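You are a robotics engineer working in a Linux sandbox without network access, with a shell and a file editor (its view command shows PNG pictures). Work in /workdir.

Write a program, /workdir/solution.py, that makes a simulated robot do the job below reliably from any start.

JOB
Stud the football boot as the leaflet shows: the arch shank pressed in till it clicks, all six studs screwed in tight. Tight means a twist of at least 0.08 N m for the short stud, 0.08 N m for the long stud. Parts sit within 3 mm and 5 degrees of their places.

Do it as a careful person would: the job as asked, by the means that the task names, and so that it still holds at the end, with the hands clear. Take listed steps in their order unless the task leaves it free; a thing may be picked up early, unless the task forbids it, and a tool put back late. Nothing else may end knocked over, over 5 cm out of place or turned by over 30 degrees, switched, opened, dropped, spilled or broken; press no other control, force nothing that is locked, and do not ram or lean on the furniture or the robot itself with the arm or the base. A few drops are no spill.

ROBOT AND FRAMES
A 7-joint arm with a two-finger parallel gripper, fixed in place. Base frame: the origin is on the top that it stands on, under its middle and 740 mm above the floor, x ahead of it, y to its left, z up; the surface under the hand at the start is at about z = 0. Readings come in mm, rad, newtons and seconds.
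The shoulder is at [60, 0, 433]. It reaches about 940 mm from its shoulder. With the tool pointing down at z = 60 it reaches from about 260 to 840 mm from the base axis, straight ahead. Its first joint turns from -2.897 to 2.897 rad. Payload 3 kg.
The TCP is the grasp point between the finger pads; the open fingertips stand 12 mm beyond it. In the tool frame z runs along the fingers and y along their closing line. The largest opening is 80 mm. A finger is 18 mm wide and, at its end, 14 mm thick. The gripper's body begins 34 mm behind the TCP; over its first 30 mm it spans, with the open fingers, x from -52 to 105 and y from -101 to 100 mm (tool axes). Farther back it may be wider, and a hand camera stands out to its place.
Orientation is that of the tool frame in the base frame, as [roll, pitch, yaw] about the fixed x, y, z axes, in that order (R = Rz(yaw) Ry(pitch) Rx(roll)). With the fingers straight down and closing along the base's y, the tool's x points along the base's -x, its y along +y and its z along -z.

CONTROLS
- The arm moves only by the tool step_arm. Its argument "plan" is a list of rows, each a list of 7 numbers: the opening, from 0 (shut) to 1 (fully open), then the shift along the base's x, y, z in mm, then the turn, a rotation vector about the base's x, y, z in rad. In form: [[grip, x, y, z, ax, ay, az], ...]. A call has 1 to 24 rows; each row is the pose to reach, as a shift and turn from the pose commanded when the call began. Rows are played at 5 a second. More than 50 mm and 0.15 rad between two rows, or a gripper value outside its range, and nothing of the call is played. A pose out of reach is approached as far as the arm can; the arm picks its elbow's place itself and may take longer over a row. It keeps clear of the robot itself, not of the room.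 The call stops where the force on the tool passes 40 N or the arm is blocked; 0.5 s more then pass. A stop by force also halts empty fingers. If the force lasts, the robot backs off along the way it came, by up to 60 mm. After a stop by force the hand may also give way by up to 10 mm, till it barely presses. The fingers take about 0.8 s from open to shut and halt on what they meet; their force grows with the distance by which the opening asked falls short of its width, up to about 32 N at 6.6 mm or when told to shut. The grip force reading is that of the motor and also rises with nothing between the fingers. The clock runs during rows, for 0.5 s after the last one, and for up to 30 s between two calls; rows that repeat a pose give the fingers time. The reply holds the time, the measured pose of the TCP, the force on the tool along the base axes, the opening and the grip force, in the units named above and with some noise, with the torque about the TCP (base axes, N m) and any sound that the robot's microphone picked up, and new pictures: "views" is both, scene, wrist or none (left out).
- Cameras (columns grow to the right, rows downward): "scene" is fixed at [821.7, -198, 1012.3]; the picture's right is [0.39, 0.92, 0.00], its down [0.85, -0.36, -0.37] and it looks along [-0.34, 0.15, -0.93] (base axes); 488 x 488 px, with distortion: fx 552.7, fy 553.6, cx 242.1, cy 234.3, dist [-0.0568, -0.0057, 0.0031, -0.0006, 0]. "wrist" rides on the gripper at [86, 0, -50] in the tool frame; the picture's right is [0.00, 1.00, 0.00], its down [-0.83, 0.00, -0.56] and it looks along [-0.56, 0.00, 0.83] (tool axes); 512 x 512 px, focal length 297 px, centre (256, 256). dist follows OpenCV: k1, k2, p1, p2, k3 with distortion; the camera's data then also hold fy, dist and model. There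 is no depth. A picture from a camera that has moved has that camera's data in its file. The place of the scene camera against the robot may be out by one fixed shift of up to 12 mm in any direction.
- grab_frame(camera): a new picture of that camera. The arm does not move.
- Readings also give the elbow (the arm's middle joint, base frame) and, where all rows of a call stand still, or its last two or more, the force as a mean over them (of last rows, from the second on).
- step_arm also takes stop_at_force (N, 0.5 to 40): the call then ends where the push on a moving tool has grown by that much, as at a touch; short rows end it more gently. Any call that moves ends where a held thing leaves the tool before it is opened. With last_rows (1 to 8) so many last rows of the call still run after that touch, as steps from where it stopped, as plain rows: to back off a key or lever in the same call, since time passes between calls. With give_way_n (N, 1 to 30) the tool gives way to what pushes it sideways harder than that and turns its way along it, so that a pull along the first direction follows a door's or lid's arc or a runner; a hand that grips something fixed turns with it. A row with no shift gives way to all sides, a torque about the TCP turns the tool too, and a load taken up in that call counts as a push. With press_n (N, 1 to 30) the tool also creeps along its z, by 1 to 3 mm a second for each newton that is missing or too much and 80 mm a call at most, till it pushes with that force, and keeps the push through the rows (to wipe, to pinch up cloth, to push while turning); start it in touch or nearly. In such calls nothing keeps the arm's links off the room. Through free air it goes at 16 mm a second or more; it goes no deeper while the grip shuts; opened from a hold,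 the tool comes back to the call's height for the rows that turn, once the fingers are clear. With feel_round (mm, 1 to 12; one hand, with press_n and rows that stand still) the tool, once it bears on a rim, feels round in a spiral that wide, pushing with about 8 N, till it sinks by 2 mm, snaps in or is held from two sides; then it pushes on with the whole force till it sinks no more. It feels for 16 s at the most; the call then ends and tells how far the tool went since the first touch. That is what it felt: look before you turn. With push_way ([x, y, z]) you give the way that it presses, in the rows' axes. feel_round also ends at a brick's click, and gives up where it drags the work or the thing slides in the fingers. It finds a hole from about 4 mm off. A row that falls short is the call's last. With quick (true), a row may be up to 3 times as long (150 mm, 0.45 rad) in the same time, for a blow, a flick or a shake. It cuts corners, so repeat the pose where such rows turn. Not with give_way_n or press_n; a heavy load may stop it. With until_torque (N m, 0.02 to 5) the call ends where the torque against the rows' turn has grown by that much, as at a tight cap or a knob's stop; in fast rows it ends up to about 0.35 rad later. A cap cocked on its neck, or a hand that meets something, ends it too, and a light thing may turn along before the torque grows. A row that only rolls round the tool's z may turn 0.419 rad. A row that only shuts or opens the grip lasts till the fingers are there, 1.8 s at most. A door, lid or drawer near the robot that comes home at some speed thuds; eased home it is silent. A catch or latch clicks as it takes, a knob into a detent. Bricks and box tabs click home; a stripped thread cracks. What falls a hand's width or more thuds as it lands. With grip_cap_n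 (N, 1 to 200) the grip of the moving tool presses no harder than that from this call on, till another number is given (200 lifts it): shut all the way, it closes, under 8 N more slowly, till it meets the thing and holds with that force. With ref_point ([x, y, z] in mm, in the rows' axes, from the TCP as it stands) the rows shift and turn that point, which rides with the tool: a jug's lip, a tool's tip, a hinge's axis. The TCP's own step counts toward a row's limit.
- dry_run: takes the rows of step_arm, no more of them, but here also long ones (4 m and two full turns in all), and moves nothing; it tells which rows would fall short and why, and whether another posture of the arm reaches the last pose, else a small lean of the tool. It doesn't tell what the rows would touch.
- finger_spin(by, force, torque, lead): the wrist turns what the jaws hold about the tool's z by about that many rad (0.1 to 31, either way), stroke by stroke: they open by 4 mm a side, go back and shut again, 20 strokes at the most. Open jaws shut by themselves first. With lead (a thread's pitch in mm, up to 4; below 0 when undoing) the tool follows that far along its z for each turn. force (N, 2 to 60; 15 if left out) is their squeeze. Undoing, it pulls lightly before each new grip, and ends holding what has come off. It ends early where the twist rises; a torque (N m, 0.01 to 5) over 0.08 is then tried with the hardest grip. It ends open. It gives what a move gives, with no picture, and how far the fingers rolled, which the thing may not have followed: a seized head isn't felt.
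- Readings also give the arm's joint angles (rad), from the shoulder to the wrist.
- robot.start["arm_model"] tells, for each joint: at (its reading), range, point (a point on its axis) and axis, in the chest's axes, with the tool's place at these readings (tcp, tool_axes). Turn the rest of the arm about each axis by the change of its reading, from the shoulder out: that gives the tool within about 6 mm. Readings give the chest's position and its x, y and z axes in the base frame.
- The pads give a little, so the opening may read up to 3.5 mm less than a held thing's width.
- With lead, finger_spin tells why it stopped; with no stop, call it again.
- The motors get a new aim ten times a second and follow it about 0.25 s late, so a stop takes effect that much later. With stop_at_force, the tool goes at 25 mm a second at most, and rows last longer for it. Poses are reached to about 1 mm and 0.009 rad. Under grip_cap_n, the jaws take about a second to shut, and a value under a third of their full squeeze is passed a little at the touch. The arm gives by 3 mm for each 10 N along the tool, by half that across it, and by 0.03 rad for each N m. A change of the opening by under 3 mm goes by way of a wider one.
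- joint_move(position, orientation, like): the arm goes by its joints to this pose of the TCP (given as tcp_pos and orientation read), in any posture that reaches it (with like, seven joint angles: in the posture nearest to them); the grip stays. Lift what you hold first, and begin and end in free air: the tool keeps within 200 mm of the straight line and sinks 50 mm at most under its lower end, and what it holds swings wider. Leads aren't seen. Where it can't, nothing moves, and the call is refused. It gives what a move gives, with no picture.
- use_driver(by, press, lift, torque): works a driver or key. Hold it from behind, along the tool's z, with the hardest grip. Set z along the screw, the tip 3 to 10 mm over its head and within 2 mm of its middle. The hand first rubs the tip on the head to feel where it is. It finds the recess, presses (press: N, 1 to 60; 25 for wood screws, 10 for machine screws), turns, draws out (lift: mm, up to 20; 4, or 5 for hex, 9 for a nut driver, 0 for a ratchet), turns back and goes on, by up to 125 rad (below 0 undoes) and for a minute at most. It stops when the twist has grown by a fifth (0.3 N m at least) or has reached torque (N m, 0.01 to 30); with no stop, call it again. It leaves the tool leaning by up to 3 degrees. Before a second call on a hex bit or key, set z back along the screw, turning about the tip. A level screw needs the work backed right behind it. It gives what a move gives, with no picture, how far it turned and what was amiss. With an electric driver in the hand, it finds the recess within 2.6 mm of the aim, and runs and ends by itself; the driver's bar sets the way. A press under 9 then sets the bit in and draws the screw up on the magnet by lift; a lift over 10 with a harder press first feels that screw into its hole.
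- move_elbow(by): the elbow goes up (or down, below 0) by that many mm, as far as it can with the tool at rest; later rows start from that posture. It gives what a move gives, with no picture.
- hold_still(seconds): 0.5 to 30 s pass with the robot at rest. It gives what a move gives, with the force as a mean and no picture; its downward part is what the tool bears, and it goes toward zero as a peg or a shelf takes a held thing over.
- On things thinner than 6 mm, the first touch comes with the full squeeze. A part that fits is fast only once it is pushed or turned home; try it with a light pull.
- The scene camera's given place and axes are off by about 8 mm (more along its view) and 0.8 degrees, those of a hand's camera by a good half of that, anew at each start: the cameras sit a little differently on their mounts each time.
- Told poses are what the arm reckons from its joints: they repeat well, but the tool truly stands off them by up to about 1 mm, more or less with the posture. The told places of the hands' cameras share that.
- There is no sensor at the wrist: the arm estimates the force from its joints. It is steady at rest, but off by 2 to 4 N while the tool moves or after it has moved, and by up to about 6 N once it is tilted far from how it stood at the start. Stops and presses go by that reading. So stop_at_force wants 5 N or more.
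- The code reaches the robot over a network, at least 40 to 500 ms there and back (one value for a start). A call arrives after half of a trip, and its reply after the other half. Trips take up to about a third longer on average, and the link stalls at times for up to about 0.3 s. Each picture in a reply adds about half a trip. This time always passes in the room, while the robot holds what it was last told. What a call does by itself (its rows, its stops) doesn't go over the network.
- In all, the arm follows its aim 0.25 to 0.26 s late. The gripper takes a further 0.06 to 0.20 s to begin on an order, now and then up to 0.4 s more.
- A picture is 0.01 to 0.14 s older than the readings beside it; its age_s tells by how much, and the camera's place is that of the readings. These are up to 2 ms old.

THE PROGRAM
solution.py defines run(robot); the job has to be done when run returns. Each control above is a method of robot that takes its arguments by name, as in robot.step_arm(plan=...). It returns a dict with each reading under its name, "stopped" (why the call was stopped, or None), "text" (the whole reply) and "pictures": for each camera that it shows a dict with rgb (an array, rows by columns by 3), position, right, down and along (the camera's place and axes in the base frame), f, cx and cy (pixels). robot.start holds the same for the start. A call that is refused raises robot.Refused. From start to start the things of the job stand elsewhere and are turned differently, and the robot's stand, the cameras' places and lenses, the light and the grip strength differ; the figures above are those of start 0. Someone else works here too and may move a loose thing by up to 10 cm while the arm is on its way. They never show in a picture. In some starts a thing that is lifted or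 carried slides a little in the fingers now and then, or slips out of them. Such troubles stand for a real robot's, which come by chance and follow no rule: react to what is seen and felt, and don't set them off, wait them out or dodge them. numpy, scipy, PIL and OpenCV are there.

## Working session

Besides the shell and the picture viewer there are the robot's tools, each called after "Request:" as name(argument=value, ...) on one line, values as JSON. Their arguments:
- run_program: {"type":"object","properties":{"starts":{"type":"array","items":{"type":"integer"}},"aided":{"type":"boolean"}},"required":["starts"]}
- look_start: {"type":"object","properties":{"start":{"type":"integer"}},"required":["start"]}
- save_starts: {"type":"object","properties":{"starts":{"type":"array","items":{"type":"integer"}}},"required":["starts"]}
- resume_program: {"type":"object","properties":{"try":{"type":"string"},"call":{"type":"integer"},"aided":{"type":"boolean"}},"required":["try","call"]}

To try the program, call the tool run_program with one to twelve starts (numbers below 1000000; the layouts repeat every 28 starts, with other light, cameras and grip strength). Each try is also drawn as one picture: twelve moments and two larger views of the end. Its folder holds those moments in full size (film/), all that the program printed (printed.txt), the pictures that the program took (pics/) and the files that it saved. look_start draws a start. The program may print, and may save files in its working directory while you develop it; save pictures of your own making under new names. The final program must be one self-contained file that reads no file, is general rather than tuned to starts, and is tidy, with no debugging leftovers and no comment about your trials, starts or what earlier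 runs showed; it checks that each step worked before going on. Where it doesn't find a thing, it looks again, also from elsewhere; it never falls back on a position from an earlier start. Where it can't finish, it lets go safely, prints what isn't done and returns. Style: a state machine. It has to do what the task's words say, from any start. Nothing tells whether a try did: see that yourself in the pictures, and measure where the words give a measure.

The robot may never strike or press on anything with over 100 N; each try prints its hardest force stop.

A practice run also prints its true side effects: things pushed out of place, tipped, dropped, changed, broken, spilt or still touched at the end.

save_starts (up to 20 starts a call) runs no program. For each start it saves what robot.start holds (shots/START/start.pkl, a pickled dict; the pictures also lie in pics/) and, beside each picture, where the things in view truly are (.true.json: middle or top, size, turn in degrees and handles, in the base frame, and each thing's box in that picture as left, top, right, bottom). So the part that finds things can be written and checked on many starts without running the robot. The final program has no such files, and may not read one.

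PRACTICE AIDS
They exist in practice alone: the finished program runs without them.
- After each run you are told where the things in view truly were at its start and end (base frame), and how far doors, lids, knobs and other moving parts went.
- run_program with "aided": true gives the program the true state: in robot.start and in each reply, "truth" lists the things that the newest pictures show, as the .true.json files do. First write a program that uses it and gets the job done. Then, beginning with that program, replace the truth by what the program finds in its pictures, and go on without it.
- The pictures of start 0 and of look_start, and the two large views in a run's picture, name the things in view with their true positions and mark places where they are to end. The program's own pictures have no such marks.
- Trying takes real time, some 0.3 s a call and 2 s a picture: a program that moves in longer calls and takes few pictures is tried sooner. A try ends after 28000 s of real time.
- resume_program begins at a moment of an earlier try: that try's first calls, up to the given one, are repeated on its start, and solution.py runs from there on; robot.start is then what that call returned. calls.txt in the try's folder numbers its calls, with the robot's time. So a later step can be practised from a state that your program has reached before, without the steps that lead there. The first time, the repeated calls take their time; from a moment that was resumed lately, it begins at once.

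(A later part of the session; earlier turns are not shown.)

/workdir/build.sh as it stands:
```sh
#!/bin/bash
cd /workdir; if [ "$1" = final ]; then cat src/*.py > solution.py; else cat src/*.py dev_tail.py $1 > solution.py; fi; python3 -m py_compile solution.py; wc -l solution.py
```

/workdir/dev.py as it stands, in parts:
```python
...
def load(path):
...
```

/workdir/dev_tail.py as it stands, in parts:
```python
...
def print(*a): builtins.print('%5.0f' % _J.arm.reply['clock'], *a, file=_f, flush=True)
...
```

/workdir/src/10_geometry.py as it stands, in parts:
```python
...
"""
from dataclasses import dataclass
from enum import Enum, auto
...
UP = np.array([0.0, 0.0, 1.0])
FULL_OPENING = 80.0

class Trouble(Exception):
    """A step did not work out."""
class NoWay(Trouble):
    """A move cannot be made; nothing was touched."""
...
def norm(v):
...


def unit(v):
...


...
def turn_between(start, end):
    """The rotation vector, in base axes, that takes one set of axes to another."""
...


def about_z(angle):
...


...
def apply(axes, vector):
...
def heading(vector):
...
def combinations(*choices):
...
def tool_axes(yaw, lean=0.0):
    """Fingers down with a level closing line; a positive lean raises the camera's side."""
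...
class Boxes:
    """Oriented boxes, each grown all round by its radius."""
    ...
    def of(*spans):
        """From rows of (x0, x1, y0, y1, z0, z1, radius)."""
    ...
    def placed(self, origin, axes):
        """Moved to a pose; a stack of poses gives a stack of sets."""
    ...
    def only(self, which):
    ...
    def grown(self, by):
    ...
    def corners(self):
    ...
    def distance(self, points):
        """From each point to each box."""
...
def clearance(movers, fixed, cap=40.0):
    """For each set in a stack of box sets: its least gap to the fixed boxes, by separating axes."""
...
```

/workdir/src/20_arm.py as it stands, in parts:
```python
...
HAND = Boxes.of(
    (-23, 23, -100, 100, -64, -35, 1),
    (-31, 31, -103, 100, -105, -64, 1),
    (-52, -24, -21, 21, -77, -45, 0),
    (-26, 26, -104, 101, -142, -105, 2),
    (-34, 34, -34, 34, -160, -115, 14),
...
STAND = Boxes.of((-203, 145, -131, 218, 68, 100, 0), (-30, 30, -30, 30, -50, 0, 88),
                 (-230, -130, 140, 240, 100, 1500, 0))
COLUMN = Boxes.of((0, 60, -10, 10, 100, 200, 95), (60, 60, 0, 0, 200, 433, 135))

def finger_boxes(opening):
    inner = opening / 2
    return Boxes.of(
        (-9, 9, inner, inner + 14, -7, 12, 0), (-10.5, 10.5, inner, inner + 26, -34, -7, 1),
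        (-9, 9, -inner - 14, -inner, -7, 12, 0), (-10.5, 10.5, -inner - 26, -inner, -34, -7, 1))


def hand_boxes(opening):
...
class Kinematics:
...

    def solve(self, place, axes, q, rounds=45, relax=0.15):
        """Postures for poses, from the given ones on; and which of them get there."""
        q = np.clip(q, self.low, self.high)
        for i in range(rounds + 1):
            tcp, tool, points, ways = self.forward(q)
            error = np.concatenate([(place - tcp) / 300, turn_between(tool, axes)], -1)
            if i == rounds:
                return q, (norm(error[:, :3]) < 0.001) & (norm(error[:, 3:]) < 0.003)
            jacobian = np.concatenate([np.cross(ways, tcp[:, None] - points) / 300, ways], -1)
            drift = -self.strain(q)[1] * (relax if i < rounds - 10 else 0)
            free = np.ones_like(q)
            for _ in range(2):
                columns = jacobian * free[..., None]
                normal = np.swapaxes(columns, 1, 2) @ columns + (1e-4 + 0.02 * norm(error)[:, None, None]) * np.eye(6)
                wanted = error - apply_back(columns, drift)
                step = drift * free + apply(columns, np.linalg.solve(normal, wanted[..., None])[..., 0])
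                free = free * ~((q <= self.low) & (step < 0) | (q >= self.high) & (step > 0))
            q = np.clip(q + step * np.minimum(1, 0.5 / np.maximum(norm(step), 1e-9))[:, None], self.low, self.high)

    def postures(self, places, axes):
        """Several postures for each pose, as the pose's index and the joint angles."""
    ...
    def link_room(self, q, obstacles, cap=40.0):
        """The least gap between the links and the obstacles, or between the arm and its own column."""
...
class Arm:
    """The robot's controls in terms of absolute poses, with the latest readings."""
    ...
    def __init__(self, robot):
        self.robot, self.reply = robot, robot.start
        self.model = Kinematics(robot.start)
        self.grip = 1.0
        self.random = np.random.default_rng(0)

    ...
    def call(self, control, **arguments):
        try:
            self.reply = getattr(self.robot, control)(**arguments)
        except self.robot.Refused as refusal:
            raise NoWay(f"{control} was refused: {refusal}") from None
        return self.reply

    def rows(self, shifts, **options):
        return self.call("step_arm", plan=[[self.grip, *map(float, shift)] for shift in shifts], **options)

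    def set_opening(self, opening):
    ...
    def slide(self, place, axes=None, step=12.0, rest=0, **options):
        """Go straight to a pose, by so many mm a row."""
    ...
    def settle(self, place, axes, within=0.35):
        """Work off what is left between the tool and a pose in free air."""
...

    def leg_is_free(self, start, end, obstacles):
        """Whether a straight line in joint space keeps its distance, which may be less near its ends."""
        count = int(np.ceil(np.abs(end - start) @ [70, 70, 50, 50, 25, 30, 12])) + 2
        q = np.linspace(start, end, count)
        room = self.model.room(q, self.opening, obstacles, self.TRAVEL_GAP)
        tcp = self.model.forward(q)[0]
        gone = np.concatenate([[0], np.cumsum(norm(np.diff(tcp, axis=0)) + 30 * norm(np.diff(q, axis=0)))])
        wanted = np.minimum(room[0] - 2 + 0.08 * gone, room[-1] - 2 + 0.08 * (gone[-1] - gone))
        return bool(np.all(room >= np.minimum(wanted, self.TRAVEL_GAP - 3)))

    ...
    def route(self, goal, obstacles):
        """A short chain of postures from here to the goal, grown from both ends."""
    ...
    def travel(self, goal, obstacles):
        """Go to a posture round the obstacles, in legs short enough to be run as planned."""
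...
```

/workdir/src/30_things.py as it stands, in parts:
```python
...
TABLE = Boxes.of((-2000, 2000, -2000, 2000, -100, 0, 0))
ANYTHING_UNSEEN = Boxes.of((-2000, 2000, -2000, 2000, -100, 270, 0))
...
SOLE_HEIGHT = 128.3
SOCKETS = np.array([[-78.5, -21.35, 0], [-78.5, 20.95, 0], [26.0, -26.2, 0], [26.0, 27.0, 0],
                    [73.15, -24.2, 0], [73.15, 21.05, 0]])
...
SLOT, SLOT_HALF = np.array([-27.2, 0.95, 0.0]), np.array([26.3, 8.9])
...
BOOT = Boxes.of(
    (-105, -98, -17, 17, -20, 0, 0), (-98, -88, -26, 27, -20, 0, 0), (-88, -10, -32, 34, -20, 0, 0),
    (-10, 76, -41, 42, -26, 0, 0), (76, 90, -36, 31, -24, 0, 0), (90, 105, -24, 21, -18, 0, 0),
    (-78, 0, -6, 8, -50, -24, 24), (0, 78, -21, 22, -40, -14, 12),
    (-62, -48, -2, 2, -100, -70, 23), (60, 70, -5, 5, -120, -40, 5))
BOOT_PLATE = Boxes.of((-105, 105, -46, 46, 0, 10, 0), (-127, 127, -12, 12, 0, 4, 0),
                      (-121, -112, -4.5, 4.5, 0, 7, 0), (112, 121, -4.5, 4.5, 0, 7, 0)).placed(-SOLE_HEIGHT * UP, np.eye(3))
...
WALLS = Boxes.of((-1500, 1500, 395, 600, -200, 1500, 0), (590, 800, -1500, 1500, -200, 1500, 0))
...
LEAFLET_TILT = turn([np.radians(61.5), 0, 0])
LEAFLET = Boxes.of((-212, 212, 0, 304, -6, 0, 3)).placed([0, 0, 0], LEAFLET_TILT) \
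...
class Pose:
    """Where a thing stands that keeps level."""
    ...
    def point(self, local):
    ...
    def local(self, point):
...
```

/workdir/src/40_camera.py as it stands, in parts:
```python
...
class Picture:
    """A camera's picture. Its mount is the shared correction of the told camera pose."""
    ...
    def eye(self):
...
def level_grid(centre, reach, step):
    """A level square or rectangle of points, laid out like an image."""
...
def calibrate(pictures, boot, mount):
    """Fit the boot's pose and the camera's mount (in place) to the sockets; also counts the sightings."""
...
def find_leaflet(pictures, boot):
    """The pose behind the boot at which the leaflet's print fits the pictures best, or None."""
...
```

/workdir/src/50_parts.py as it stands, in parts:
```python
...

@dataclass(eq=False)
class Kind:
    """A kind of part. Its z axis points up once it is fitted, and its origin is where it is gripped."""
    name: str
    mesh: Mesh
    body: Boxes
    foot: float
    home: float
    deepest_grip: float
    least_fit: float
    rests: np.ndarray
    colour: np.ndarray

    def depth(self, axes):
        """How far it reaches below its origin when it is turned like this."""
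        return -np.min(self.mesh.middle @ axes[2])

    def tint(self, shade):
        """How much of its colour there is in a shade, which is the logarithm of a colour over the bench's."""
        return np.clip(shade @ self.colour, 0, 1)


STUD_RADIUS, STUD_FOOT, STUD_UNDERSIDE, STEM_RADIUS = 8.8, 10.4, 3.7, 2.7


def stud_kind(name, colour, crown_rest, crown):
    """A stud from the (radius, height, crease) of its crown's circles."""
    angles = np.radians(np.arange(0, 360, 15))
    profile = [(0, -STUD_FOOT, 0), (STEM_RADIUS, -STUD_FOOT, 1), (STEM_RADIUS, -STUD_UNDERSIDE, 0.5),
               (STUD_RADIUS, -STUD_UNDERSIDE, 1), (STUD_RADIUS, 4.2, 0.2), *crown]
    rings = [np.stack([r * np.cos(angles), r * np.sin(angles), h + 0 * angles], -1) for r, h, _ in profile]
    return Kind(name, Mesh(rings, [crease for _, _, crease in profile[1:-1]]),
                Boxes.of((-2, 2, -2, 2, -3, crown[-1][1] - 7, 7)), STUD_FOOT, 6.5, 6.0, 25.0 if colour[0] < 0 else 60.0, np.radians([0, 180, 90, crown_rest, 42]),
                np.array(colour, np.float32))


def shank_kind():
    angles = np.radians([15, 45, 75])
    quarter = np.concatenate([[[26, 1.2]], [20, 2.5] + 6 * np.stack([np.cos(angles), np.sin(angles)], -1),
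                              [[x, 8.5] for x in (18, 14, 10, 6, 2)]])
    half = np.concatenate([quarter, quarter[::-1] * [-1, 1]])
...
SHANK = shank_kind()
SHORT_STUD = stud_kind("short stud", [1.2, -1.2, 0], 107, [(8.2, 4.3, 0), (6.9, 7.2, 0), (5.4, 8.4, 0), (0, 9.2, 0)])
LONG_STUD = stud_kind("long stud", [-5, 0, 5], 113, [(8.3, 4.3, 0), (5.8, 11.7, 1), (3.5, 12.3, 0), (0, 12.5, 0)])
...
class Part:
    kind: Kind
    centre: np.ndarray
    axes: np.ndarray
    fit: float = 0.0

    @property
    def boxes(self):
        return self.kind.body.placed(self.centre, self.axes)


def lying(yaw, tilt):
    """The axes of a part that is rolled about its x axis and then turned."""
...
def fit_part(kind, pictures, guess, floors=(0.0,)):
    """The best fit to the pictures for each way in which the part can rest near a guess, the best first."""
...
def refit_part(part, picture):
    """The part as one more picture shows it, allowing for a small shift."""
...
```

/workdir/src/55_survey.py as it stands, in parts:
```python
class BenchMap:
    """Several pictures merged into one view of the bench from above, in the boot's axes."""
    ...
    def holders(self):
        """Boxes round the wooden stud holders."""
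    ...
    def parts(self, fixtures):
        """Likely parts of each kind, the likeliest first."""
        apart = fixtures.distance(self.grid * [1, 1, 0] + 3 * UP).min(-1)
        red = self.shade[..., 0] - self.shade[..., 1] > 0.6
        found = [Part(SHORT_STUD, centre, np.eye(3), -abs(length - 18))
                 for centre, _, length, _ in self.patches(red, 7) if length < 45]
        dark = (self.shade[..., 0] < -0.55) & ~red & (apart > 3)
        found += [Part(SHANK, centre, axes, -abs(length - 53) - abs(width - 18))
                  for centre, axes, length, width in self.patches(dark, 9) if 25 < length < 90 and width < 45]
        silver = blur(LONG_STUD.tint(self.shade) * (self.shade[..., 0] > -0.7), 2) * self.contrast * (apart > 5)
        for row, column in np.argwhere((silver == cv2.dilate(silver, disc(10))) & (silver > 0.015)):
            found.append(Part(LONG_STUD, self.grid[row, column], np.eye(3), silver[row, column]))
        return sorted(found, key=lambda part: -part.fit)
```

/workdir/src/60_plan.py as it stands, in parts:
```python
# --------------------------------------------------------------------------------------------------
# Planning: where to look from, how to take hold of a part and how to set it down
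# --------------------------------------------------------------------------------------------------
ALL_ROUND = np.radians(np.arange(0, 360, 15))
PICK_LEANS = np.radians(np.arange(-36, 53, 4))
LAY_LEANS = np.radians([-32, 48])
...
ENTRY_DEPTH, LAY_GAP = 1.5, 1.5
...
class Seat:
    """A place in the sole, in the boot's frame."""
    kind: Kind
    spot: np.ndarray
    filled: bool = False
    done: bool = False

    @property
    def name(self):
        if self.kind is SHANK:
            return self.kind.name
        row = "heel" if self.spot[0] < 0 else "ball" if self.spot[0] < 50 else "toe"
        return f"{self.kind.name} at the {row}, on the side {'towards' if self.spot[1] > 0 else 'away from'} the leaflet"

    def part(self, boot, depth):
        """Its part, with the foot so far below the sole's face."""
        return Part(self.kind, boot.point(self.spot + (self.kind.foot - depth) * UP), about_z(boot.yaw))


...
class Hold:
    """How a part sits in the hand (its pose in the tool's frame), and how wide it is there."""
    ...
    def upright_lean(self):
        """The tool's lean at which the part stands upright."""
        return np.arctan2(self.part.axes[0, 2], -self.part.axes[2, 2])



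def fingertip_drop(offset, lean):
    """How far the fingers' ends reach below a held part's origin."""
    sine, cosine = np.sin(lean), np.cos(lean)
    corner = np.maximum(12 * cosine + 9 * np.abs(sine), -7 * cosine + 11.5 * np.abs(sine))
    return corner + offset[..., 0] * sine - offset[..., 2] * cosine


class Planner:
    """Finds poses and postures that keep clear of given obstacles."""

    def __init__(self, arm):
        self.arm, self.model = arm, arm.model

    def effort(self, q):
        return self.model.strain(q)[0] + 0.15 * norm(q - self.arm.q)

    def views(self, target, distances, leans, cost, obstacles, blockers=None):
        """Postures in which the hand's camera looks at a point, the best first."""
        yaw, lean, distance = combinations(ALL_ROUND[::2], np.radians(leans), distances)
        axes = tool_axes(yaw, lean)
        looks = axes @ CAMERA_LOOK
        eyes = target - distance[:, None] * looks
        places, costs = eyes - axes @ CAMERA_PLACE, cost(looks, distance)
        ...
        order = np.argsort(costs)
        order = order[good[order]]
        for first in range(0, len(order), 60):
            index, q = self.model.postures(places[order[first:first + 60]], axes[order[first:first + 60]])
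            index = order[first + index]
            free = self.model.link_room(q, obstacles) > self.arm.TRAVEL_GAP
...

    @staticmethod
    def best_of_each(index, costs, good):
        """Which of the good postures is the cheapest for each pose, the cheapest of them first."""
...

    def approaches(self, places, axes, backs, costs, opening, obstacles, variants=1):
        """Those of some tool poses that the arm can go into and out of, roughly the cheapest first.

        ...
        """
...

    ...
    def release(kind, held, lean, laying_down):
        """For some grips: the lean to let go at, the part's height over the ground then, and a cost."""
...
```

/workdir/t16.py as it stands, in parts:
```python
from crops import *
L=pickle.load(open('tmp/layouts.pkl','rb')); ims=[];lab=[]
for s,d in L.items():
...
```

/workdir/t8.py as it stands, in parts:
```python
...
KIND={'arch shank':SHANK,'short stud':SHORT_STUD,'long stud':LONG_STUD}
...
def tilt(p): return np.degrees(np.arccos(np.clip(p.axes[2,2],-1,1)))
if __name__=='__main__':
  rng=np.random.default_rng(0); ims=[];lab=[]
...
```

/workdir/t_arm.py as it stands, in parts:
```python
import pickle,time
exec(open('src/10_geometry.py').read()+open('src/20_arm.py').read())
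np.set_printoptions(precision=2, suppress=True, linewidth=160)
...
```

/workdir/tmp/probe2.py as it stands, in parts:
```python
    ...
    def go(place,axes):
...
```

```bash
cd /workdir && cat tmp/probe1.py; echo ------; cat tmp/probe2.py; echo -----; cat runs/017_start27/notes.txt | cut -c1-260 | head -70; echo; cat runs/018_start133/notes.txt | cut -c1-200 | head -40
```

```text
def _probe(self):
    arm=self.arm; b=self.boot; arm.set_opening(0); out=[]
    def go(place,axes):
        i,q=arm.model.postures(place[None],axes[None])
        if not len(q): print('noik'); return False
        obs=self.obstacles(); room=arm.model.link_room(q,obs); q=q[room>10]
        if not len(q): print('noroom'); return False
        return self.reach_any(q[np.argsort(self.planner.effort(q))],obs)
    spot=self.free_spots()[0]; print('spot',spot,b)
    for lean in (0,30,45,55,70,-25,-35,-50,-65):
        for yaw in ALL_ROUND[::3]:
            axes=tool_axes(yaw,np.radians(lean)); low=hand_boxes(0).placed(np.zeros(3),axes).corners()[...,2].min()
            p=spot+(-low+20)*UP
            i,q=arm.model.postures((p-30*UP)[None],axes[None])
            if not len(q) or arm.model.link_room(q,self.obstacles()).max()<12: continue
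            if not go(p,axes): continue
            arm.slide(p-14*UP,axes,rest=2); arm.slide(p-38*UP,axes,step=1,stop_at_force=5)
            r=self.robot.hold_still(seconds=0.5)
            print('table',lean,'model',round(-low,1),'z',r['tcp_pos'][2],r['contact_force'],r['moment'],bool(arm.reply['stopped']))
            out.append(('table',np.array(r['tcp_pos']),arm.axes,r['contact_force'],r['moment'])); arm.slide(p+10*UP,axes,rest=1); break
    for lean in (-26,0):
      for x in (-100,-70,-40,-15,10,40,70,100):
        axes=tool_axes(b.yaw+np.pi/2,np.radians(lean))
        assert b.local(b.origin+axes[:,0])[1]<0
        p=b.point([x,-115,0])*[1,1,0]+28*UP
        if not go(p,axes): continue
        ys=np.arange(-115,-20,1.); P=np.array([b.point([x,y,0])*[1,1,0]+28*UP for y in ys])
        g=clearance(hand_boxes(0).placed(P,np.tile(axes,(len(P),1,1))),b.boxes(BOOT)); k=np.argmax(g<0)
        arm.slide(P[max(k-5,0)],axes,rest=2)
        for _ in range(2):
            if not arm.reply['stopped']: arm.slide(arm.place+b.point([0,24,0])-b.origin,axes,step=1,stop_at_force=5)
        r=self.robot.hold_still(seconds=0.5)
        print('boot',lean,x,'model',ys[k],'at',b.local(np.array(r['tcp_pos'])),r['contact_force'],r['moment'],bool(arm.reply['stopped']))
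        arm.slide(p,axes,rest=1)
    return State.FINISH
Job.choose=_probe
------

def _probe(self):
    arm=self.arm; b=self.boot; L=self.leaflet; arm.set_opening(0)
    def go(place,axes):
        i,q=arm.model.postures(place[None],axes[None])
        if not len(q): print('noik'); return False
        obs=self.obstacles(); room=arm.model.link_room(q,obs); q=q[room>10]
        if not len(q): print('noroom'); return False
        return self.reach_any(q[np.argsort(self.planner.effort(q))],obs)
    def leaf(): return [(t['centre'],t['yaw'],t['tilt']) for t in self.robot.grab_frame(camera='scene')['truth']+self.robot.grab_frame(camera='wrist')['truth'] if t['name']=='leaflet'][:1]
    n=about_z(L.yaw)@LEAFLET_TILT[:,2]; print('leaflet',L,leaf())
    for x,s,force in ((0,200,5),(-150,200,5),(150,200,5),(0,260,5),(0,200,12),(0,200,20)):
        c=L.point(LEAFLET_TILT@[x,s,0]); axes=tool_axes(L.yaw-np.pi/2,np.radians(50))
        if axes[:,2]@n>0: axes=tool_axes(L.yaw+np.pi/2,np.radians(50))
        p=c+n*35
        if not go(p,axes): continue
        arm.slide(c+n*22,axes,rest=2); arm.slide(c-n*(2 if force==5 else 8),axes,step=1,stop_at_force=force)
        r=self.robot.hold_still(seconds=0.5); tips=finger_boxes(0).placed(np.array(r['tcp_pos']),arm.axes).corners().reshape(-1,3)
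        print('leaflet',x,s,force,'tip over face %.1f'%((tips-c)@n).min(),r['contact_force'],bool(arm.reply['stopped']),leaf())
        arm.slide(p,axes,rest=1)
    for c,way in (([145,150,85],[-1,0,0]),([145,-100,85],[-1,0,0]),([120,218,85],[0,-1,0]),([120,-131,85],[0,1,0]),([130,200,100],[0,0,-1]),([130,-115,100],[0,0,-1])):
        c=np.array(c,float); way=np.array(way,float); done=False
        for lean in (-30,-20,30):
            h=way if way[2]==0 else -unit(c*[1,1,0])
            for yaw in heading(h)+np.array([0,np.pi,0.6,-0.6,np.pi+.6,np.pi-.6]):
                axes=tool_axes(yaw,np.radians(lean))
                if axes[:,2]@h<0.1: continue
                tips=finger_boxes(0).placed(np.zeros(3),axes).corners().reshape(-1,3); tip=tips[np.argmax(tips@(way+0.3*axes[:,2]))]
                p=c-tip-way*25
                if clearance(hand_boxes(0).placed(p[None],axes[None]),self.obstacles())[0]<12 or not go(p,axes): continue
                arm.slide(p+way*14,axes,rest=2); arm.slide(p+way*37,axes,step=1,stop_at_force=5)
                print('slab',c,way,'tip at',arm.place+tip,'model gap %.1f'%(clearance(hand_boxes(0).placed(arm.place[None],arm.axes[None]),STAND)[0]),bool(arm.reply['stopped']),arm.reply['stopped'] and arm.reply['stopped'][:60]); arm.slide(p,axes,rest=1); done=True; break
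            if done: break
    self.seats=[]
    return State.FINISH
Job.choose=_probe
-----

   45 leaflet Pose(origin=array([511.27, 455.97,   0.  ]), yaw=np.float64(0.062247759036453035)) [([505.0, 549.0, 133.0], 3.0, 0)]
   53 leaflet 0 200 5 tip over face -0.4 [3.4, 1.2, 0.4] True [([505.0, 550.0, 133.0], 3.0, 0)]
   64 leaflet -150 200 5 tip over face -2.0 [1.7, 0.8, -1.0] True [([505.0, 551.0, 133.0], 3.0, 0)]
   76 leaflet 150 200 5 tip over face -4.5 [2.7, 0.4, -0.1] True [([505.0, 554.0, 133.0], 4.0, 0)]
   88 leaflet 0 260 5 tip over face -7.1 [2.9, 0.6, 0.3] True [([505.0, 556.0, 133.0], 4.0, 0)]
   99 leaflet 0 200 12 tip over face -16.7 [3.3, 0.6, 0.0] True [([505.0, 570.0, 133.0], 4.0, 0)]
  109 leaflet 0 200 20 tip over face -20.8 [1.9, -0.5, 1.2] False [([505.0, 573.0, 133.0], 4.0, 0)]
  112 noroom
  125 slab [145. 150.  85.] [-1.  0.  0.] tip at [147.61 150.67  84.71] model gap 2.2 False None
  126 noroom
  126 noroom
  126 noroom
  126 noroom
  126 noroom
  126 noik
  126 noik
  126 noroom
  126 noroom
  135 slab [120. 218.  85.] [ 0. -1.  0.] tip at [120.   217.31  85.01] model gap -0.7 False None
  149 slab [ 120. -131.   85.] [0. 1. 0.] tip at [ 120.7  -131.31   85.41] model gap 0.3 False None
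  161 slab [130. 200. 100.] [ 0.  0. -1.] tip at [130.38 199.8  104.41] model gap 4.4 False None
  162 noik
  162 noroom
  162 noroom
  162 noroom
  162 noroom
  162 noroom
  162 noik
  162 noroom
  162 noik
  165 END done 0 troubles 0 surveys 1 real 122 cpu 15cat: runs/017_start27/notes.txt: No such file or directory
```

```bash
cd /workdir && python3 -c "
import pickle
D=pickle.load(open('runs/014_start112/log.pkl','rb'))
for t in D['truth']: print({k:v for k,v in t.items() if k!='box'})
print([t for t in D['log'][3]['truth'] if 'stud' in t['name']][:2])
"; cat runs/010_start13/notes.txt | cut -c1-220 | head -50
```

```text
{'name': 'leaflet', 'centre': [416.0, 319.0, 133.0], 'size': [420.0, 193.0, 265.0], 'yaw': 3.0, 'tilt': 0, 'foot_top_z': [0.0, 265.0]}
{'name': 'short oak holder', 'centre': [240.0, 75.0, 7.0], 'size': [100.0, 50.0, 14.0], 'yaw': 0.0, 'tilt': 0, 'foot_top_z': [0.0, 14.0]}
{'name': 'long oak holder', 'centre': [760.0, 35.0, 7.0], 'size': [190.0, 50.0, 14.0], 'yaw': 0.0, 'tilt': 0, 'foot_top_z': [0.0, 14.0]}
[{'name': 'short stud', 'centre': [848.0, 127.0, 10.0], 'size': [18.0, 18.0, 20.0], 'yaw': 32.0, 'tilt': 0, 'foot_top_z': [0.0, 20.0]}, {'name': 'short stud', 'centre': [673.0, 142.0, 10.0], 'size': [18.0, 18.0, 20.0], 'yaw': -156.0, 'tilt': 0, 'foot_top_z': [0.0, 20.0]}]
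   73 fit arch shank 2 [300.24 283.21   8.5 ] 90.0 25 4
   84 fit arch shank 2 [-15.78 346.78   8.5 ] 90.0 -225 -247
   96 fit arch shank 2 [268.8 532.2   8.5] 90.0 -137 -179
  116 fit arch shank 2 [-54.6  303.75   8.5 ] 90.0 -80 -95
  118 noway there is no free way for the arm
  118 noway there is no free way for the arm
  118 noway there is no free way for the arm
  118 noway there is no free way for the arm
  118 noway there is no free way for the arm
  118 noway there is no free way for the arm
  118 noway there is no free way for the arm
  118 noway there is no free way for the arm
  118 noway there is no free way for the arm
  118 noway there is no free way for the arm
  118 noway there is no free way for the arm
  118 noway there is no free way for the arm
  118 noway there is no free way for the arm
  118 noway there is no free way for the arm
  118 noway there is no free way for the arm
  118 noway there is no free way for the arm
  118 noway there is no free way for the arm
  118 noway there is no free way for the arm
  118 noway there is no free way for the arm
  118 noway there is no free way for the arm
  118 noway there is no free way for the arm
  118 noway there is no free way for the arm
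  118 noway there is no free way for the arm
  118 noway there is no free way for the arm
  118 noway there is no free way for the arm
  118 noway there is no free way for the arm
  118 noway there is no free way for the arm
  118 noway there is no free way for the arm
  118 noway there is no free way for the arm
  118 noway there is no free way for the arm
  118 SURVEY: the bench cannot be looked over
  196 fit arch shank 2 [334.4  282.32   6.  ] 0.0 509 329
  205 fit arch shank 3 [334.27 282.32   6.  ] 0.0 500 326
  214 pick [0. 0.] [ 0.  0. 11.] 33.0 None [ 0.93  0.57  0.01  2.57  0.66 -0.01  1.68]
  219 again [-0.09  0.    0.  ] 423
  223 at [-0.42 -0.22  0.5 ] None [-0.6, 0.3, 0.6]
  224 width 16.3
  233   true hold error [0.48 0.5  0.  ] tilt 0
  233 insert [-27.2    0.95   0.  ] [ 0.48  0.15 -0.    2.72  0.    0.27  0.48]
  235 HEARD ['slide', 'insert', 'run'] ['heard: snap']
  238 depth 3.4355482978657506 [-0.42 -0.04] [0.0, -0.1, -1.4] stopped in row 10: the force on the tool changed by as much as was asked; the commanded pose now lies on the row's line, as far along as the tool got True
  253 press 21.164451702134244 [-0.2, -0.1, 1.2] False True
  270 fit short stud 2 [424.47 126.22  10.4 ] 0.0 147 136
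  281 fit short stud 3 [424.48 126.55  10.4 ] 0.0 133 125
  289 fit short stud 4 [424.47 126.59  10.4 ] 0.0 138 119
  289 PICK: the short stud cannot be reached
```

```bash
cd /workdir && python3 - <<'EOF'
import re
def sub(path, old, new, count=1):
    s=open(path).read(); assert old in s, (path, old); open(path,'w').write(s.replace(old,new,count))

# ---- arm
sub('src/20_arm.py','''def finger_boxes(opening):
    inner = opening / 2
    return Boxes.of(
        (-9, 9, inner, inner + 14, -7, 12, 0), (-10.5, 10.5, inner, inner + 26, -34, -7, 1),
        (-9, 9, -inner - 14, -inner, -7, 12, 0), (-10.5, 10.5, -inner - 26, -inner, -34, -7, 1))
''','''def finger_boxes(opening, shut_to=None):
    """The fingers at an opening, or the space that they sweep as they shut from there."""
    outer, inner = opening / 2, (shut_to or opening) / 2
    return Boxes.of(
        (-9, 9, inner, outer + 14, -7, 12, 0), (-10.5, 10.5, inner, outer + 26, -34, -7, 1),
        (-9, 9, -outer - 14, -inner, -7, 12, 0), (-10.5, 10.5, -outer - 26, -inner, -34, -7, 1))
''')
sub('src/20_arm.py','''        self.grip = 1.0
''','''        self.grip, self.clicks = 1.0, 0
''')
sub('src/20_arm.py','''from None
        return self.reply
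''','''from None
        heard = self.reply["text"].partition("heard")[2].partition("\\n")[0]
        self.clicks += "snap" in heard or "click" in heard
        return self.reply
''')
sub('src/20_arm.py','''    def leg_is_free(self''','''    def touch(self, place, axes, above, below, force=7):
        """Lower the tool through a place until it bears on something; the height that it gets to."""
        self.settle(place + above * UP, axes)
        self.slide(place - below * UP, axes, step=1, rest=1, stop_at_force=force)
        return self.place[2]

    def spin(self, by, lead, torque):
        """Turn what is between the fingers; how far they rolled and whether the twist reached the torque."""
        reply = self.call("finger_spin", by=float(by), lead=lead, torque=torque)
        self.grip = self.opening / FULL_OPENING
        return reply["fingers rolled"], "rose to the torque" in (reply["stopped"] or "")

    def ease_off(self, obstacles):
        """Draw back a little, whichever way there is most room."""
        ways = 30 * unit(np.outer([1, 1, 0.1], UP) - np.outer([0, 1, 1], self.axes[:, 2]))
        hands = [hand_boxes(self.opening).placed(self.place + share * ways, np.tile(self.axes, (3, 1, 1)))
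                 for share in (0.3, 1)]
        room = sum(clearance(hand, obstacles, 10) for hand in hands)
        self.slide(self.place + ways[room.argmax()], step=6, rest=1, stop_at_force=15)

    def leg_is_free(self''')

# ---- plan
s=open('src/60_plan.py').read()
head=s[:s.index('class Planner:')]
head=head.replace('''# Planning: where to look from, how to take hold of a part and how to set it down''','''# Planning: what is where, where to look from, how to take hold of a part and how to set it down''')
head=head.replace('''    filled: bool = False
    done: bool = False
''','''    filled: bool = False
    done: bool = False
    turned: float = 0.0
''')
head=head.replace('''@dataclass
class Approach:''','''@dataclass
class Scene:
    """What is known of where things are. The seats are listed in the leaflet's order."""
    seats: list
    loose: list
    holders: Boxes
    boot: Pose = None
    leaflet: Pose = None

    def open_seats(self, kind):
        return [seat for seat in self.seats if seat.kind is kind and not seat.filled]

    def furniture(self):
        boxes = STAND + self.boot.boxes(BOOT + BOOT_PLATE + WALLS)
        return boxes if self.leaflet is None else boxes + self.leaflet.boxes(LEAFLET)

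    def obstacles(self, but=None):
        """Everything that the hand has to keep clear of, but for one loose part or one seat's part."""
        boxes = TABLE + self.furniture() + self.holders
        for part in self.loose:
            if part is not but and part.fit > 0:
                boxes = boxes + part.boxes.grown(1.5)
        for seat in self.seats:
            if seat.filled and seat is not but:
                boxes = boxes + seat.part(self.boot, seat.kind.home if seat.done else 0).boxes
        return boxes

    def floors(self, point):
        """The heights of whatever a part near this point could rest on."""
        if point[2] > SOLE_HEIGHT:
            return self.boot.origin[2:]
        low = self.holders + self.boot.boxes(BOOT_PLATE)
        under = low.distance(point * [1, 1, 0]) < 10
        return np.unique(np.append((low.centre + low.half)[under, 2].round(), 0))

    def free_spots(self, near):
        """Roomy places on the bench at an easy reach, the best first."""
        spots = self.boot.point(level_grid(np.array([0, -60, 0]), (440, 200), 40).reshape(-1, 3)) * [1, 1, 0]
        room = (self.furniture() + self.holders).distance(spots + 8 * UP).min(1)
        for part in self.loose:
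            room = np.minimum(room, 1.5 * norm(part.centre - spots))
        cost = 300 / np.clip(room, 1, 170) + np.abs(norm(spots) - 530) / 100 + norm(spots - near) / 600
        return spots[np.argsort(cost)[:5]]

    def with_leaflet_pushed(self, by):
        return replace(self, leaflet=Pose(self.leaflet.point([0, by, 0]), self.leaflet.yaw))


@dataclass
class Approach:''')
head=head.replace('''-self.part.axes[2, 2])



''','''-self.part.axes[2, 2])


@dataclass
class Pick:
    """A way to take a part. With a lean to lay it down at, it does not lead straight into a seat."""
    approach: Approach
    hold: Hold
    opening: float
    lay_lean: float


''')
body='''class Planner:
    """Finds poses and postures that keep clear of the obstacles, and shuns those that have failed."""

    def __init__(self, arm):
        self.arm, self.model = arm, arm.model
        self.failed = []

'''+s[s.index('    def effort(self'):s.index('    def approaches(self')]+'''    def approaches(self, places, axes, backs, costs, opening, obstacles, shut=0, variants=1):
        """Those of some tool poses that the arm can go into and out of, roughly the cheapest first.

        The fingers come with an opening and shut by so much. Where the poses come in runs of variants,
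        only the best of each run is offered.
        """
        near = obstacles.only(obstacles.distance(places[::variants]).min(0) < 260)
        costs, opening = costs.astype(float), np.broadcast_to(opening, len(costs))
        for failed in self.failed:
            costs += 2 * (norm(places - failed.place) < 25) * np.exp(-(norm(turn_between(axes, failed.axes)) / 0.3) ** 2)
        for width in np.unique(opening[np.isfinite(costs)]):
            shapes = (HAND, (0, 0.4, 1), 2.0, 16), (finger_boxes(width, width - shut), (0, 0.12, 0.4), 0.6, 6)
            for shape, shares, least, ample in shapes:
                for share in shares:
                    left = np.isfinite(costs) & (opening == width)
                    gaps = clearance(shape.placed((places + share * backs)[left], axes[left]), near, ample)
                    costs[left] += np.where(gaps > least, least / np.maximum(gaps, least) - least / ample, np.inf)
        order = costs.reshape(-1, variants).argmin(1) + np.arange(0, len(costs), variants)
        order = sorted(order[np.isfinite(costs[order])], key=costs.__getitem__)
        for first in range(0, len(order), 40):
            batch = np.array(order[first:first + 40])
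            index, q = self.model.postures(places[batch], axes[batch])
            index = batch[index]
            outer, good = self.model.solve((places + backs)[index], axes[index], q, rounds=12, relax=0)
            room = np.minimum(self.model.link_room(q, obstacles), self.model.link_room(outer, obstacles))
            total = costs[index] + self.effort(q) + 6 / np.maximum(room, 1)
            good &= (room > 4) & (norm(outer - q) < 0.7)
            for j in self.best_of_each(index, total, good):
                yield Approach(index[j], places[index[j]], axes[index[j]], backs[index[j]], outer[j])

    def settings(self, hold, centres, lean, yaws, obstacles):
        """Approaches from above that bring a held part's origin to one of some points."""
        which, yaw = combinations(np.arange(len(centres)), yaws)
        axes = tool_axes(yaw, lean + 0 * yaw)
        for approach in self.approaches(centres[which] - axes @ hold.part.centre, axes, np.tile(35 * UP, (len(yaw), 1)),
                                        0.4 * which, hold.width + 8, obstacles):
            yield replace(approach, index=which[approach.index])

    def insertions(self, hold, scene):
        """Approaches that enter a held part in one of the open seats."""
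        kind = hold.part.kind
        centres = np.array([seat.part(scene.boot, ENTRY_DEPTH).centre for seat in scene.open_seats(kind)])
        yaws = scene.boot.yaw + (np.array([0, np.pi]) if kind is SHANK else ALL_ROUND)
        return self.settings(hold, centres, hold.upright_lean, yaws, scene.obstacles())

    def picks(self, part, scene):
        """Ways to take a part: first those that lead straight into a seat, then those that set it down better."""
        leads_on = {}
        for pick in self.grips(part, scene, laying_down=False):
            key = round(pick.hold.upright_lean, 2), *pick.hold.part.centre
            if key not in leads_on:
                leads_on[key] = any(self.insertions(pick.hold, scene))
            if leads_on[key]:
                yield pick
        yield from self.grips(part, scene, laying_down=True)

    def sweeps(self, part, scene):
        """Ways to take a part out of a corner, with one finger sweeping it over to the other."""
        for known in (scene, replace(scene, loose=[])):
            for sweep in (0, 9, -9, 18, -18, 26, -26):
                yield from self.grips(part, known, laying_down=True, sweep=sweep)

    def grips(self, part, scene, laying_down, sweep=0):
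        """Picks with the hand's middle so far to the side of the part."""
        kind = part.kind
        on_end = kind is not SHANK and abs(part.axes[2, 2]) > 0.95
        yaw, lean = combinations((scene.boot.yaw if on_end else heading(part.axes[:, 0])) + ALL_ROUND, PICK_LEANS)
        axes = tool_axes(yaw, lean)
        held = np.swapaxes(axes, 1, 2) @ part.axes
        extent = held[:, 1] @ kind.mesh.middle.T
        width, aside = np.ptp(extent, axis=1).round(), (extent.max(1) + extent.min(1)) / 2
        end_lean, end_height, costs = self.release(kind, held, lean, laying_down)

        x, z = np.array([0, -2, 2, -4, 4.0]), kind.deepest_grip + np.arange(0, 4.6, 0.5)
        offsets = np.stack(np.broadcast_arrays(x[:, None], -aside[:, None, None], z), -1)
        clear = (fingertip_drop(offsets, lean[:, None, None]) < kind.depth(part.axes) - 1.3) \\
            & (fingertip_drop(offsets, end_lean[:, None, None]) < end_height[:, None, None] - 1.0)
        offsets = np.take_along_axis(offsets, clear.argmax(2)[..., None, None], 2)[:, :, 0]
        slack = np.where(clear.any(2), 0.1 * np.abs(x) + 0.04 * (offsets[..., 2] - z[0] + 2) ** 2, np.inf)

        pose, shift, along_fingers = combinations(np.arange(len(yaw)), np.arange(len(x)), [0, 1])
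        places = part.centre - apply(axes[pose], offsets[pose, shift] + [0, sweep, 0])
        backs = 45 * np.where(along_fingers[:, None], -axes[pose, :, 2], UP)
        costs = costs[pose] + slack[pose, shift] + 0.1 * along_fingers
        for spare in np.array([16, 8]) + 2 * abs(sweep):
            opening = width[pose] + spare
            for approach in self.approaches(places, axes[pose], backs, np.where(opening <= FULL_OPENING, costs, np.inf),
                                            opening, scene.obstacles(but=part), spare, 2 * len(x)):
                i = pose[approach.index]
                hold = Hold(Part(kind, offsets[i, shift[approach.index]], held[i]), width[i])
                yield Pick(approach, hold, width[i] + spare, end_lean[i] if laying_down else None)

'''+s[s.index('    @staticmethod\n    def release'):].rstrip()+'''

    def pushes(self, scene, beside, by):
        """Approaches that push the leaflet back with the shut fingertips, at about the place of a part."""
        pushed = scene.with_leaflet_pushed(by)
        along = np.clip(scene.leaflet.local(beside)[0], -120, 120)
        side, high, yaw, lean = combinations(along + np.array([0, -50, 50]), [150, 180, 210],
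                                             scene.leaflet.yaw + ALL_ROUND[::3], np.radians([-30, 0, 30, 50]))
        axes, normal = tool_axes(yaw, lean), about_z(scene.leaflet.yaw) @ LEAFLET_TILT[:, 2]
        standoff = -((normal @ axes) @ finger_boxes(0).corners().reshape(-1, 3).T).min(1) + 5
        places = pushed.leaflet.point(np.stack([side, high, 0 * side], -1) @ LEAFLET_TILT.T) + np.outer(standoff, normal)
        backs = np.tile(scene.leaflet.point([0, -12, 0]) - pushed.leaflet.origin, (len(yaw), 1))
        costs = high / 100 + np.abs(side - along) / 100 + 2 * axes[:, :, 2] @ normal
        for approach in self.approaches(places, axes, backs, costs, 0, pushed.obstacles()):
            yield replace(approach, place=approach.place - 5 * normal, back=approach.back + 5 * normal)


'''
open('src/60_plan.py','w').write(head+body)
sub('src/10_geometry.py','from dataclasses import dataclass','from dataclasses import dataclass, replace')

# ---- survey scores: above zero means likely
sub('src/55_survey.py','''"""Likely parts of each kind, the likeliest first."""''','''"""What may be parts, the likeliest first; a fit below zero means that it is doubtful."""''')
sub('src/55_survey.py','-abs(length - 18))','14 - abs(length - 18))')
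sub('src/55_survey.py','-abs(length - 53) - abs(width - 18))','11 - abs(length - 53) - abs(width - 18))')
sub('src/55_survey.py','''            found.append(Part(LONG_STUD, self.grid[row, column], np.eye(3), silver[row, column]))
''','''            spot = self.grid[row, column]
            on_other = any(part.fit > 0 and part.kind is not LONG_STUD and part.boxes.distance(spot).min() < 7
                           for part in found)
            found.append(Part(LONG_STUD, spot, np.eye(3), 200 * (silver[row, column] * (not on_other) - 0.034)))
''')
EOF
cat > src/70_job.py <<'EOF'
# --------------------------------------------------------------------------------------------------
# The job
# --------------------------------------------------------------------------------------------------

class State(Enum):
    FIND_BOOT = auto()
    SURVEY = auto()
    CHOOSE = auto()
    INSPECT = auto()
    APPROACH = auto()
    MAKE_ROOM = auto()
    GRIP = auto()
    LAY_DOWN = auto()
    INSERT = auto()
    PRESS = auto()
    SCREW = auto()
    RECOVER = auto()
    FINISH = auto()
    END = auto()


class Job:
    """A state machine: each state's method does its step, checks it and names the next state."""
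    MOST_TROUBLES, MOST_SURVEYS = 25, 14
    LEAFLET_PLAY = 42.0
    THREAD_PITCH, THREAD_TURN, TIGHT_TORQUE, LEAST_TORQUE = 0.8, 37.0, 0.115, 0.09

    def __init__(self, robot):
        self.robot, self.arm = robot, Arm(robot)
        self.planner = Planner(self.arm)
        self.mount = np.zeros(6)
        self.scene = Scene([Seat(SHANK, SLOT)] + [Seat(SHORT_STUD, SOCKETS[i]) for i in (3, 5, 2, 4)]
                           + [Seat(LONG_STUD, SOCKETS[i]) for i in (1, 0)], [], Boxes.of())
        self.home = self.arm.q
        self.leaflet_home = None
        self.part = self.pick = self.hold = self.seat = self.course = None
        self.empty_spots = []
        self.troubles = self.surveys = 0
        self.survey_is_fresh = False

    def run(self):
        state = State.FIND_BOOT
        while state is not State.END:
            try:
                state = getattr(self, state.name.lower())()
            except Trouble as trouble:
                print(f"{state.name}: {trouble}")
                self.troubles += 1
                state = State.END if state is State.FINISH else State.RECOVER
        for seat in self.scene.seats:
            if not seat.done:
                print(f"Not done: the {seat.name}.")

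    # Moving and looking

    def reach(self, q, obstacles=None):
        """Go to a posture; tells whether there was a way."""
        try:
            self.arm.travel(q, obstacles or self.scene.obstacles())
        except NoWay:
            return False
        return True

    def take_up(self, approaches):
        """Go to the start of the first of some approaches to which there is a way."""
        for self.course in islice(approaches, 6):
            if self.reach(self.course.q):
                return self.course
        raise NoWay("the arm cannot get there")

    def snap(self):
        data = self.robot.grab_frame(camera="wrist")["pictures"]["wrist"]
        return Picture(data, self.mount, finger_boxes(self.arm.opening).grown(4).placed(self.arm.place, self.arm.axes))

    def look(self, target, distances, leans, cost, obstacles, blockers=None):
        """A list with the picture from the cheapest viewpoint that can be reached, or an empty one."""
        views = self.planner.views(target, distances, leans, cost, obstacles, blockers)
        return [self.snap()] if any(self.reach(q, obstacles) for q in islice(views, 5)) else []

    def look_closely(self, target, earlier, steepness):
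        """A close picture at about this angle from the vertical, from a new side."""
        def cost(looks, distance):
            alike = sum(3 * np.exp(4 * (looks @ picture.axes[:, 2] - 1)) for picture in earlier)
            return distance / 45 + 2.5 * np.abs(np.arccos(-looks[:, 2]) - np.radians(steepness)) + alike

        blockers = (self.scene.furniture() + COLUMN).grown(6)
        blockers = blockers.only(blockers.distance(target) > 0)
        return self.look(target, [115, 140, 170, 210, 270], [-22, -10, 4, 18, 32], cost, self.scene.obstacles(), blockers)

    def measure_boot(self, pictures):
        """Look at the sockets from all round, which also shows how the camera sits on its mount."""
        scene, close = self.scene, []
        for steepness in (0.6, 0.6, 0.6, 0.1):
            def cost(looks, far):
                alike = sum(6 * np.exp(4 * (looks @ picture.axes[:, 2] - 1)) for picture in close)
                return far / 60 + 4 * np.abs(np.arccos(-looks[:, 2]) - steepness) + alike
            close += self.look(scene.boot.origin, [185, 230], [0, 14, 30], cost, TABLE.grown(25) + scene.furniture())
        scene.boot, sightings = calibrate(pictures + close, scene.boot, self.mount)
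        if sightings < 20:
            raise Trouble("the sockets were not seen well enough")

    # Finding things

    def find_boot(self):
        """Find the boot roughly before going anywhere: where it stands tells where the walls are."""
        scene = self.scene
        for roll in (1.2, -1.2, -1.2, -1.2, 1.2, 1.2, 1.2, 1.2, -1.2):
            shown = self.robot.grab_frame(camera="scene")["pictures"]["scene"]
            scene.boot = find_boot(self.snap()) or find_boot(Picture(shown, np.zeros(6)))
            if scene.boot:
                break
            self.arm.slide(self.arm.place + 12 * UP, about_z(roll) @ self.arm.axes, step=25)
        else:
            print("The boot was not found.")
            return State.END
        self.arm.set_opening(FULL_OPENING)
        seen = self.look(scene.boot.origin, [300, 350, 420], [10, 22, 34], lambda looks, far: far / 100 + 8 * looks[:, 2],
                         ANYTHING_UNSEEN + scene.furniture().grown(30))
        scene.boot = find_boot(seen[0]) if seen else None
        if not scene.boot:
            raise Trouble("the boot is not where it seemed to be")
        return State.SURVEY

    def survey(self):
        """Look the whole bench over from above; each survey looks from somewhere else."""
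        scene, first = self.scene, self.leaflet_home is None
        if self.surveys == self.MOST_SURVEYS:
            return State.FINISH
        self.arm.set_opening(FULL_OPENING)
        shift, slant = 50 * self.arm.random.normal(size=2) * (self.surveys > 0), 0.25 * (self.surveys % 2)
        self.surveys += 1
        obstacles, pictures = scene.obstacles() + (ANYTHING_UNSEEN if scene.leaflet is None else Boxes.of()), []
        for spot in ((-260, -150), (0, -170), (260, -150), (260, 130), (0, 130), (-260, 130)):
            pictures += self.look(scene.boot.point(np.append(spot + shift, 0)) * [1, 1, 0], [420, 470, 540], [8, 20, 34],
                                  lambda looks, far: far / 200 + 3 * np.abs(np.arccos(-looks[:, 2]) - slant), obstacles)
        if len(pictures) < 3:
            raise Trouble("the bench cannot be looked over")
        if first:
            scene.boot, _ = calibrate(pictures, scene.boot, self.mount)
        scene.leaflet = find_leaflet(pictures, scene.boot) or scene.leaflet
        if scene.leaflet is None:
            raise Trouble("the leaflet was not found")
        if first:
            self.measure_boot(pictures)
            self.leaflet_home = scene.leaflet
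        bench = BenchMap(pictures, scene.boot,
                         STAND + COLUMN + scene.boot.boxes(BOOT).grown(2) + scene.leaflet.boxes(LEAFLET).grown(3))
        scene.holders = bench.holders()
        scene.loose = sorted(bench.parts(scene.furniture() + scene.holders), key=self.times_found_empty)
        self.survey_is_fresh = True
        return State.CHOOSE

    def times_found_empty(self, part):
        return sum(other.kind is part.kind and norm(other.centre - part.centre) < 10 for other in self.empty_spots)

    def choose(self):
        """Take up the first step of the leaflet that is not done."""
        waiting = [seat for seat in self.scene.seats if not seat.done]
        if not waiting:
            return State.FINISH
        kind, self.course = waiting[0].kind, None
        self.seat = next((seat for seat in waiting if seat.kind is kind and seat.filled), None)
        if self.seat:
            return State.PRESS if kind is SHANK else State.SCREW
        choice = [part for part in self.scene.loose if part.kind is kind and (part.fit > 0 or self.survey_is_fresh)]
        if not choice:
            return State.SURVEY
        self.part = choice[0]
        return State.INSPECT

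    def inspect(self):
        """Measure how the chosen part lies, with more pictures for as long as that is in doubt."""
        scene, guess, pictures = self.scene, self.part, []
        self.arm.set_opening(FULL_OPENING)
        for steepness in (55, 50, 10, 45, 30):
            pictures += self.look_closely(guess.centre, pictures, steepness)
            if len(pictures) < 2:
                continue
            best, second = fit_part(guess.kind, pictures, guess.centre, scene.floors(guess.centre))[:2]
            if best.fit < guess.kind.least_fit or len(pictures) > 2 and best.fit - second.fit > 12:
                break
        scene.loose.remove(guess)
        if len(pictures) < 2 or best.fit < guess.kind.least_fit:
            self.survey_is_fresh &= guess.fit <= 0 or self.times_found_empty(guess) > 0
            self.empty_spots.append(guess)
            return State.CHOOSE
        self.part = best
        scene.loose = [best] + [part for part in scene.loose if best.boxes.distance(part.centre).min() > 5]
        return State.APPROACH

    # Taking a part

    def approach(self):
        """Find a way to take the part and go to its start."""
        for picks in (self.planner.picks, self.planner.sweeps):
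            for self.pick in islice(picks(self.part, self.scene), 6):
                self.course = self.pick.approach
                self.arm.set_opening(self.pick.opening)
                if self.reach(self.course.q):
                    return State.GRIP
            if picks == self.planner.picks and self.push_needed():
                return State.MAKE_ROOM
        self.scene.loose.append(self.scene.loose.pop(0))
        raise Trouble(f"the {self.part.kind.name} cannot be reached")

    def push_needed(self):
        """How far the leaflet has to go back for the part to be taken; zero where that is no remedy."""
        middle = [0, 95, 0]
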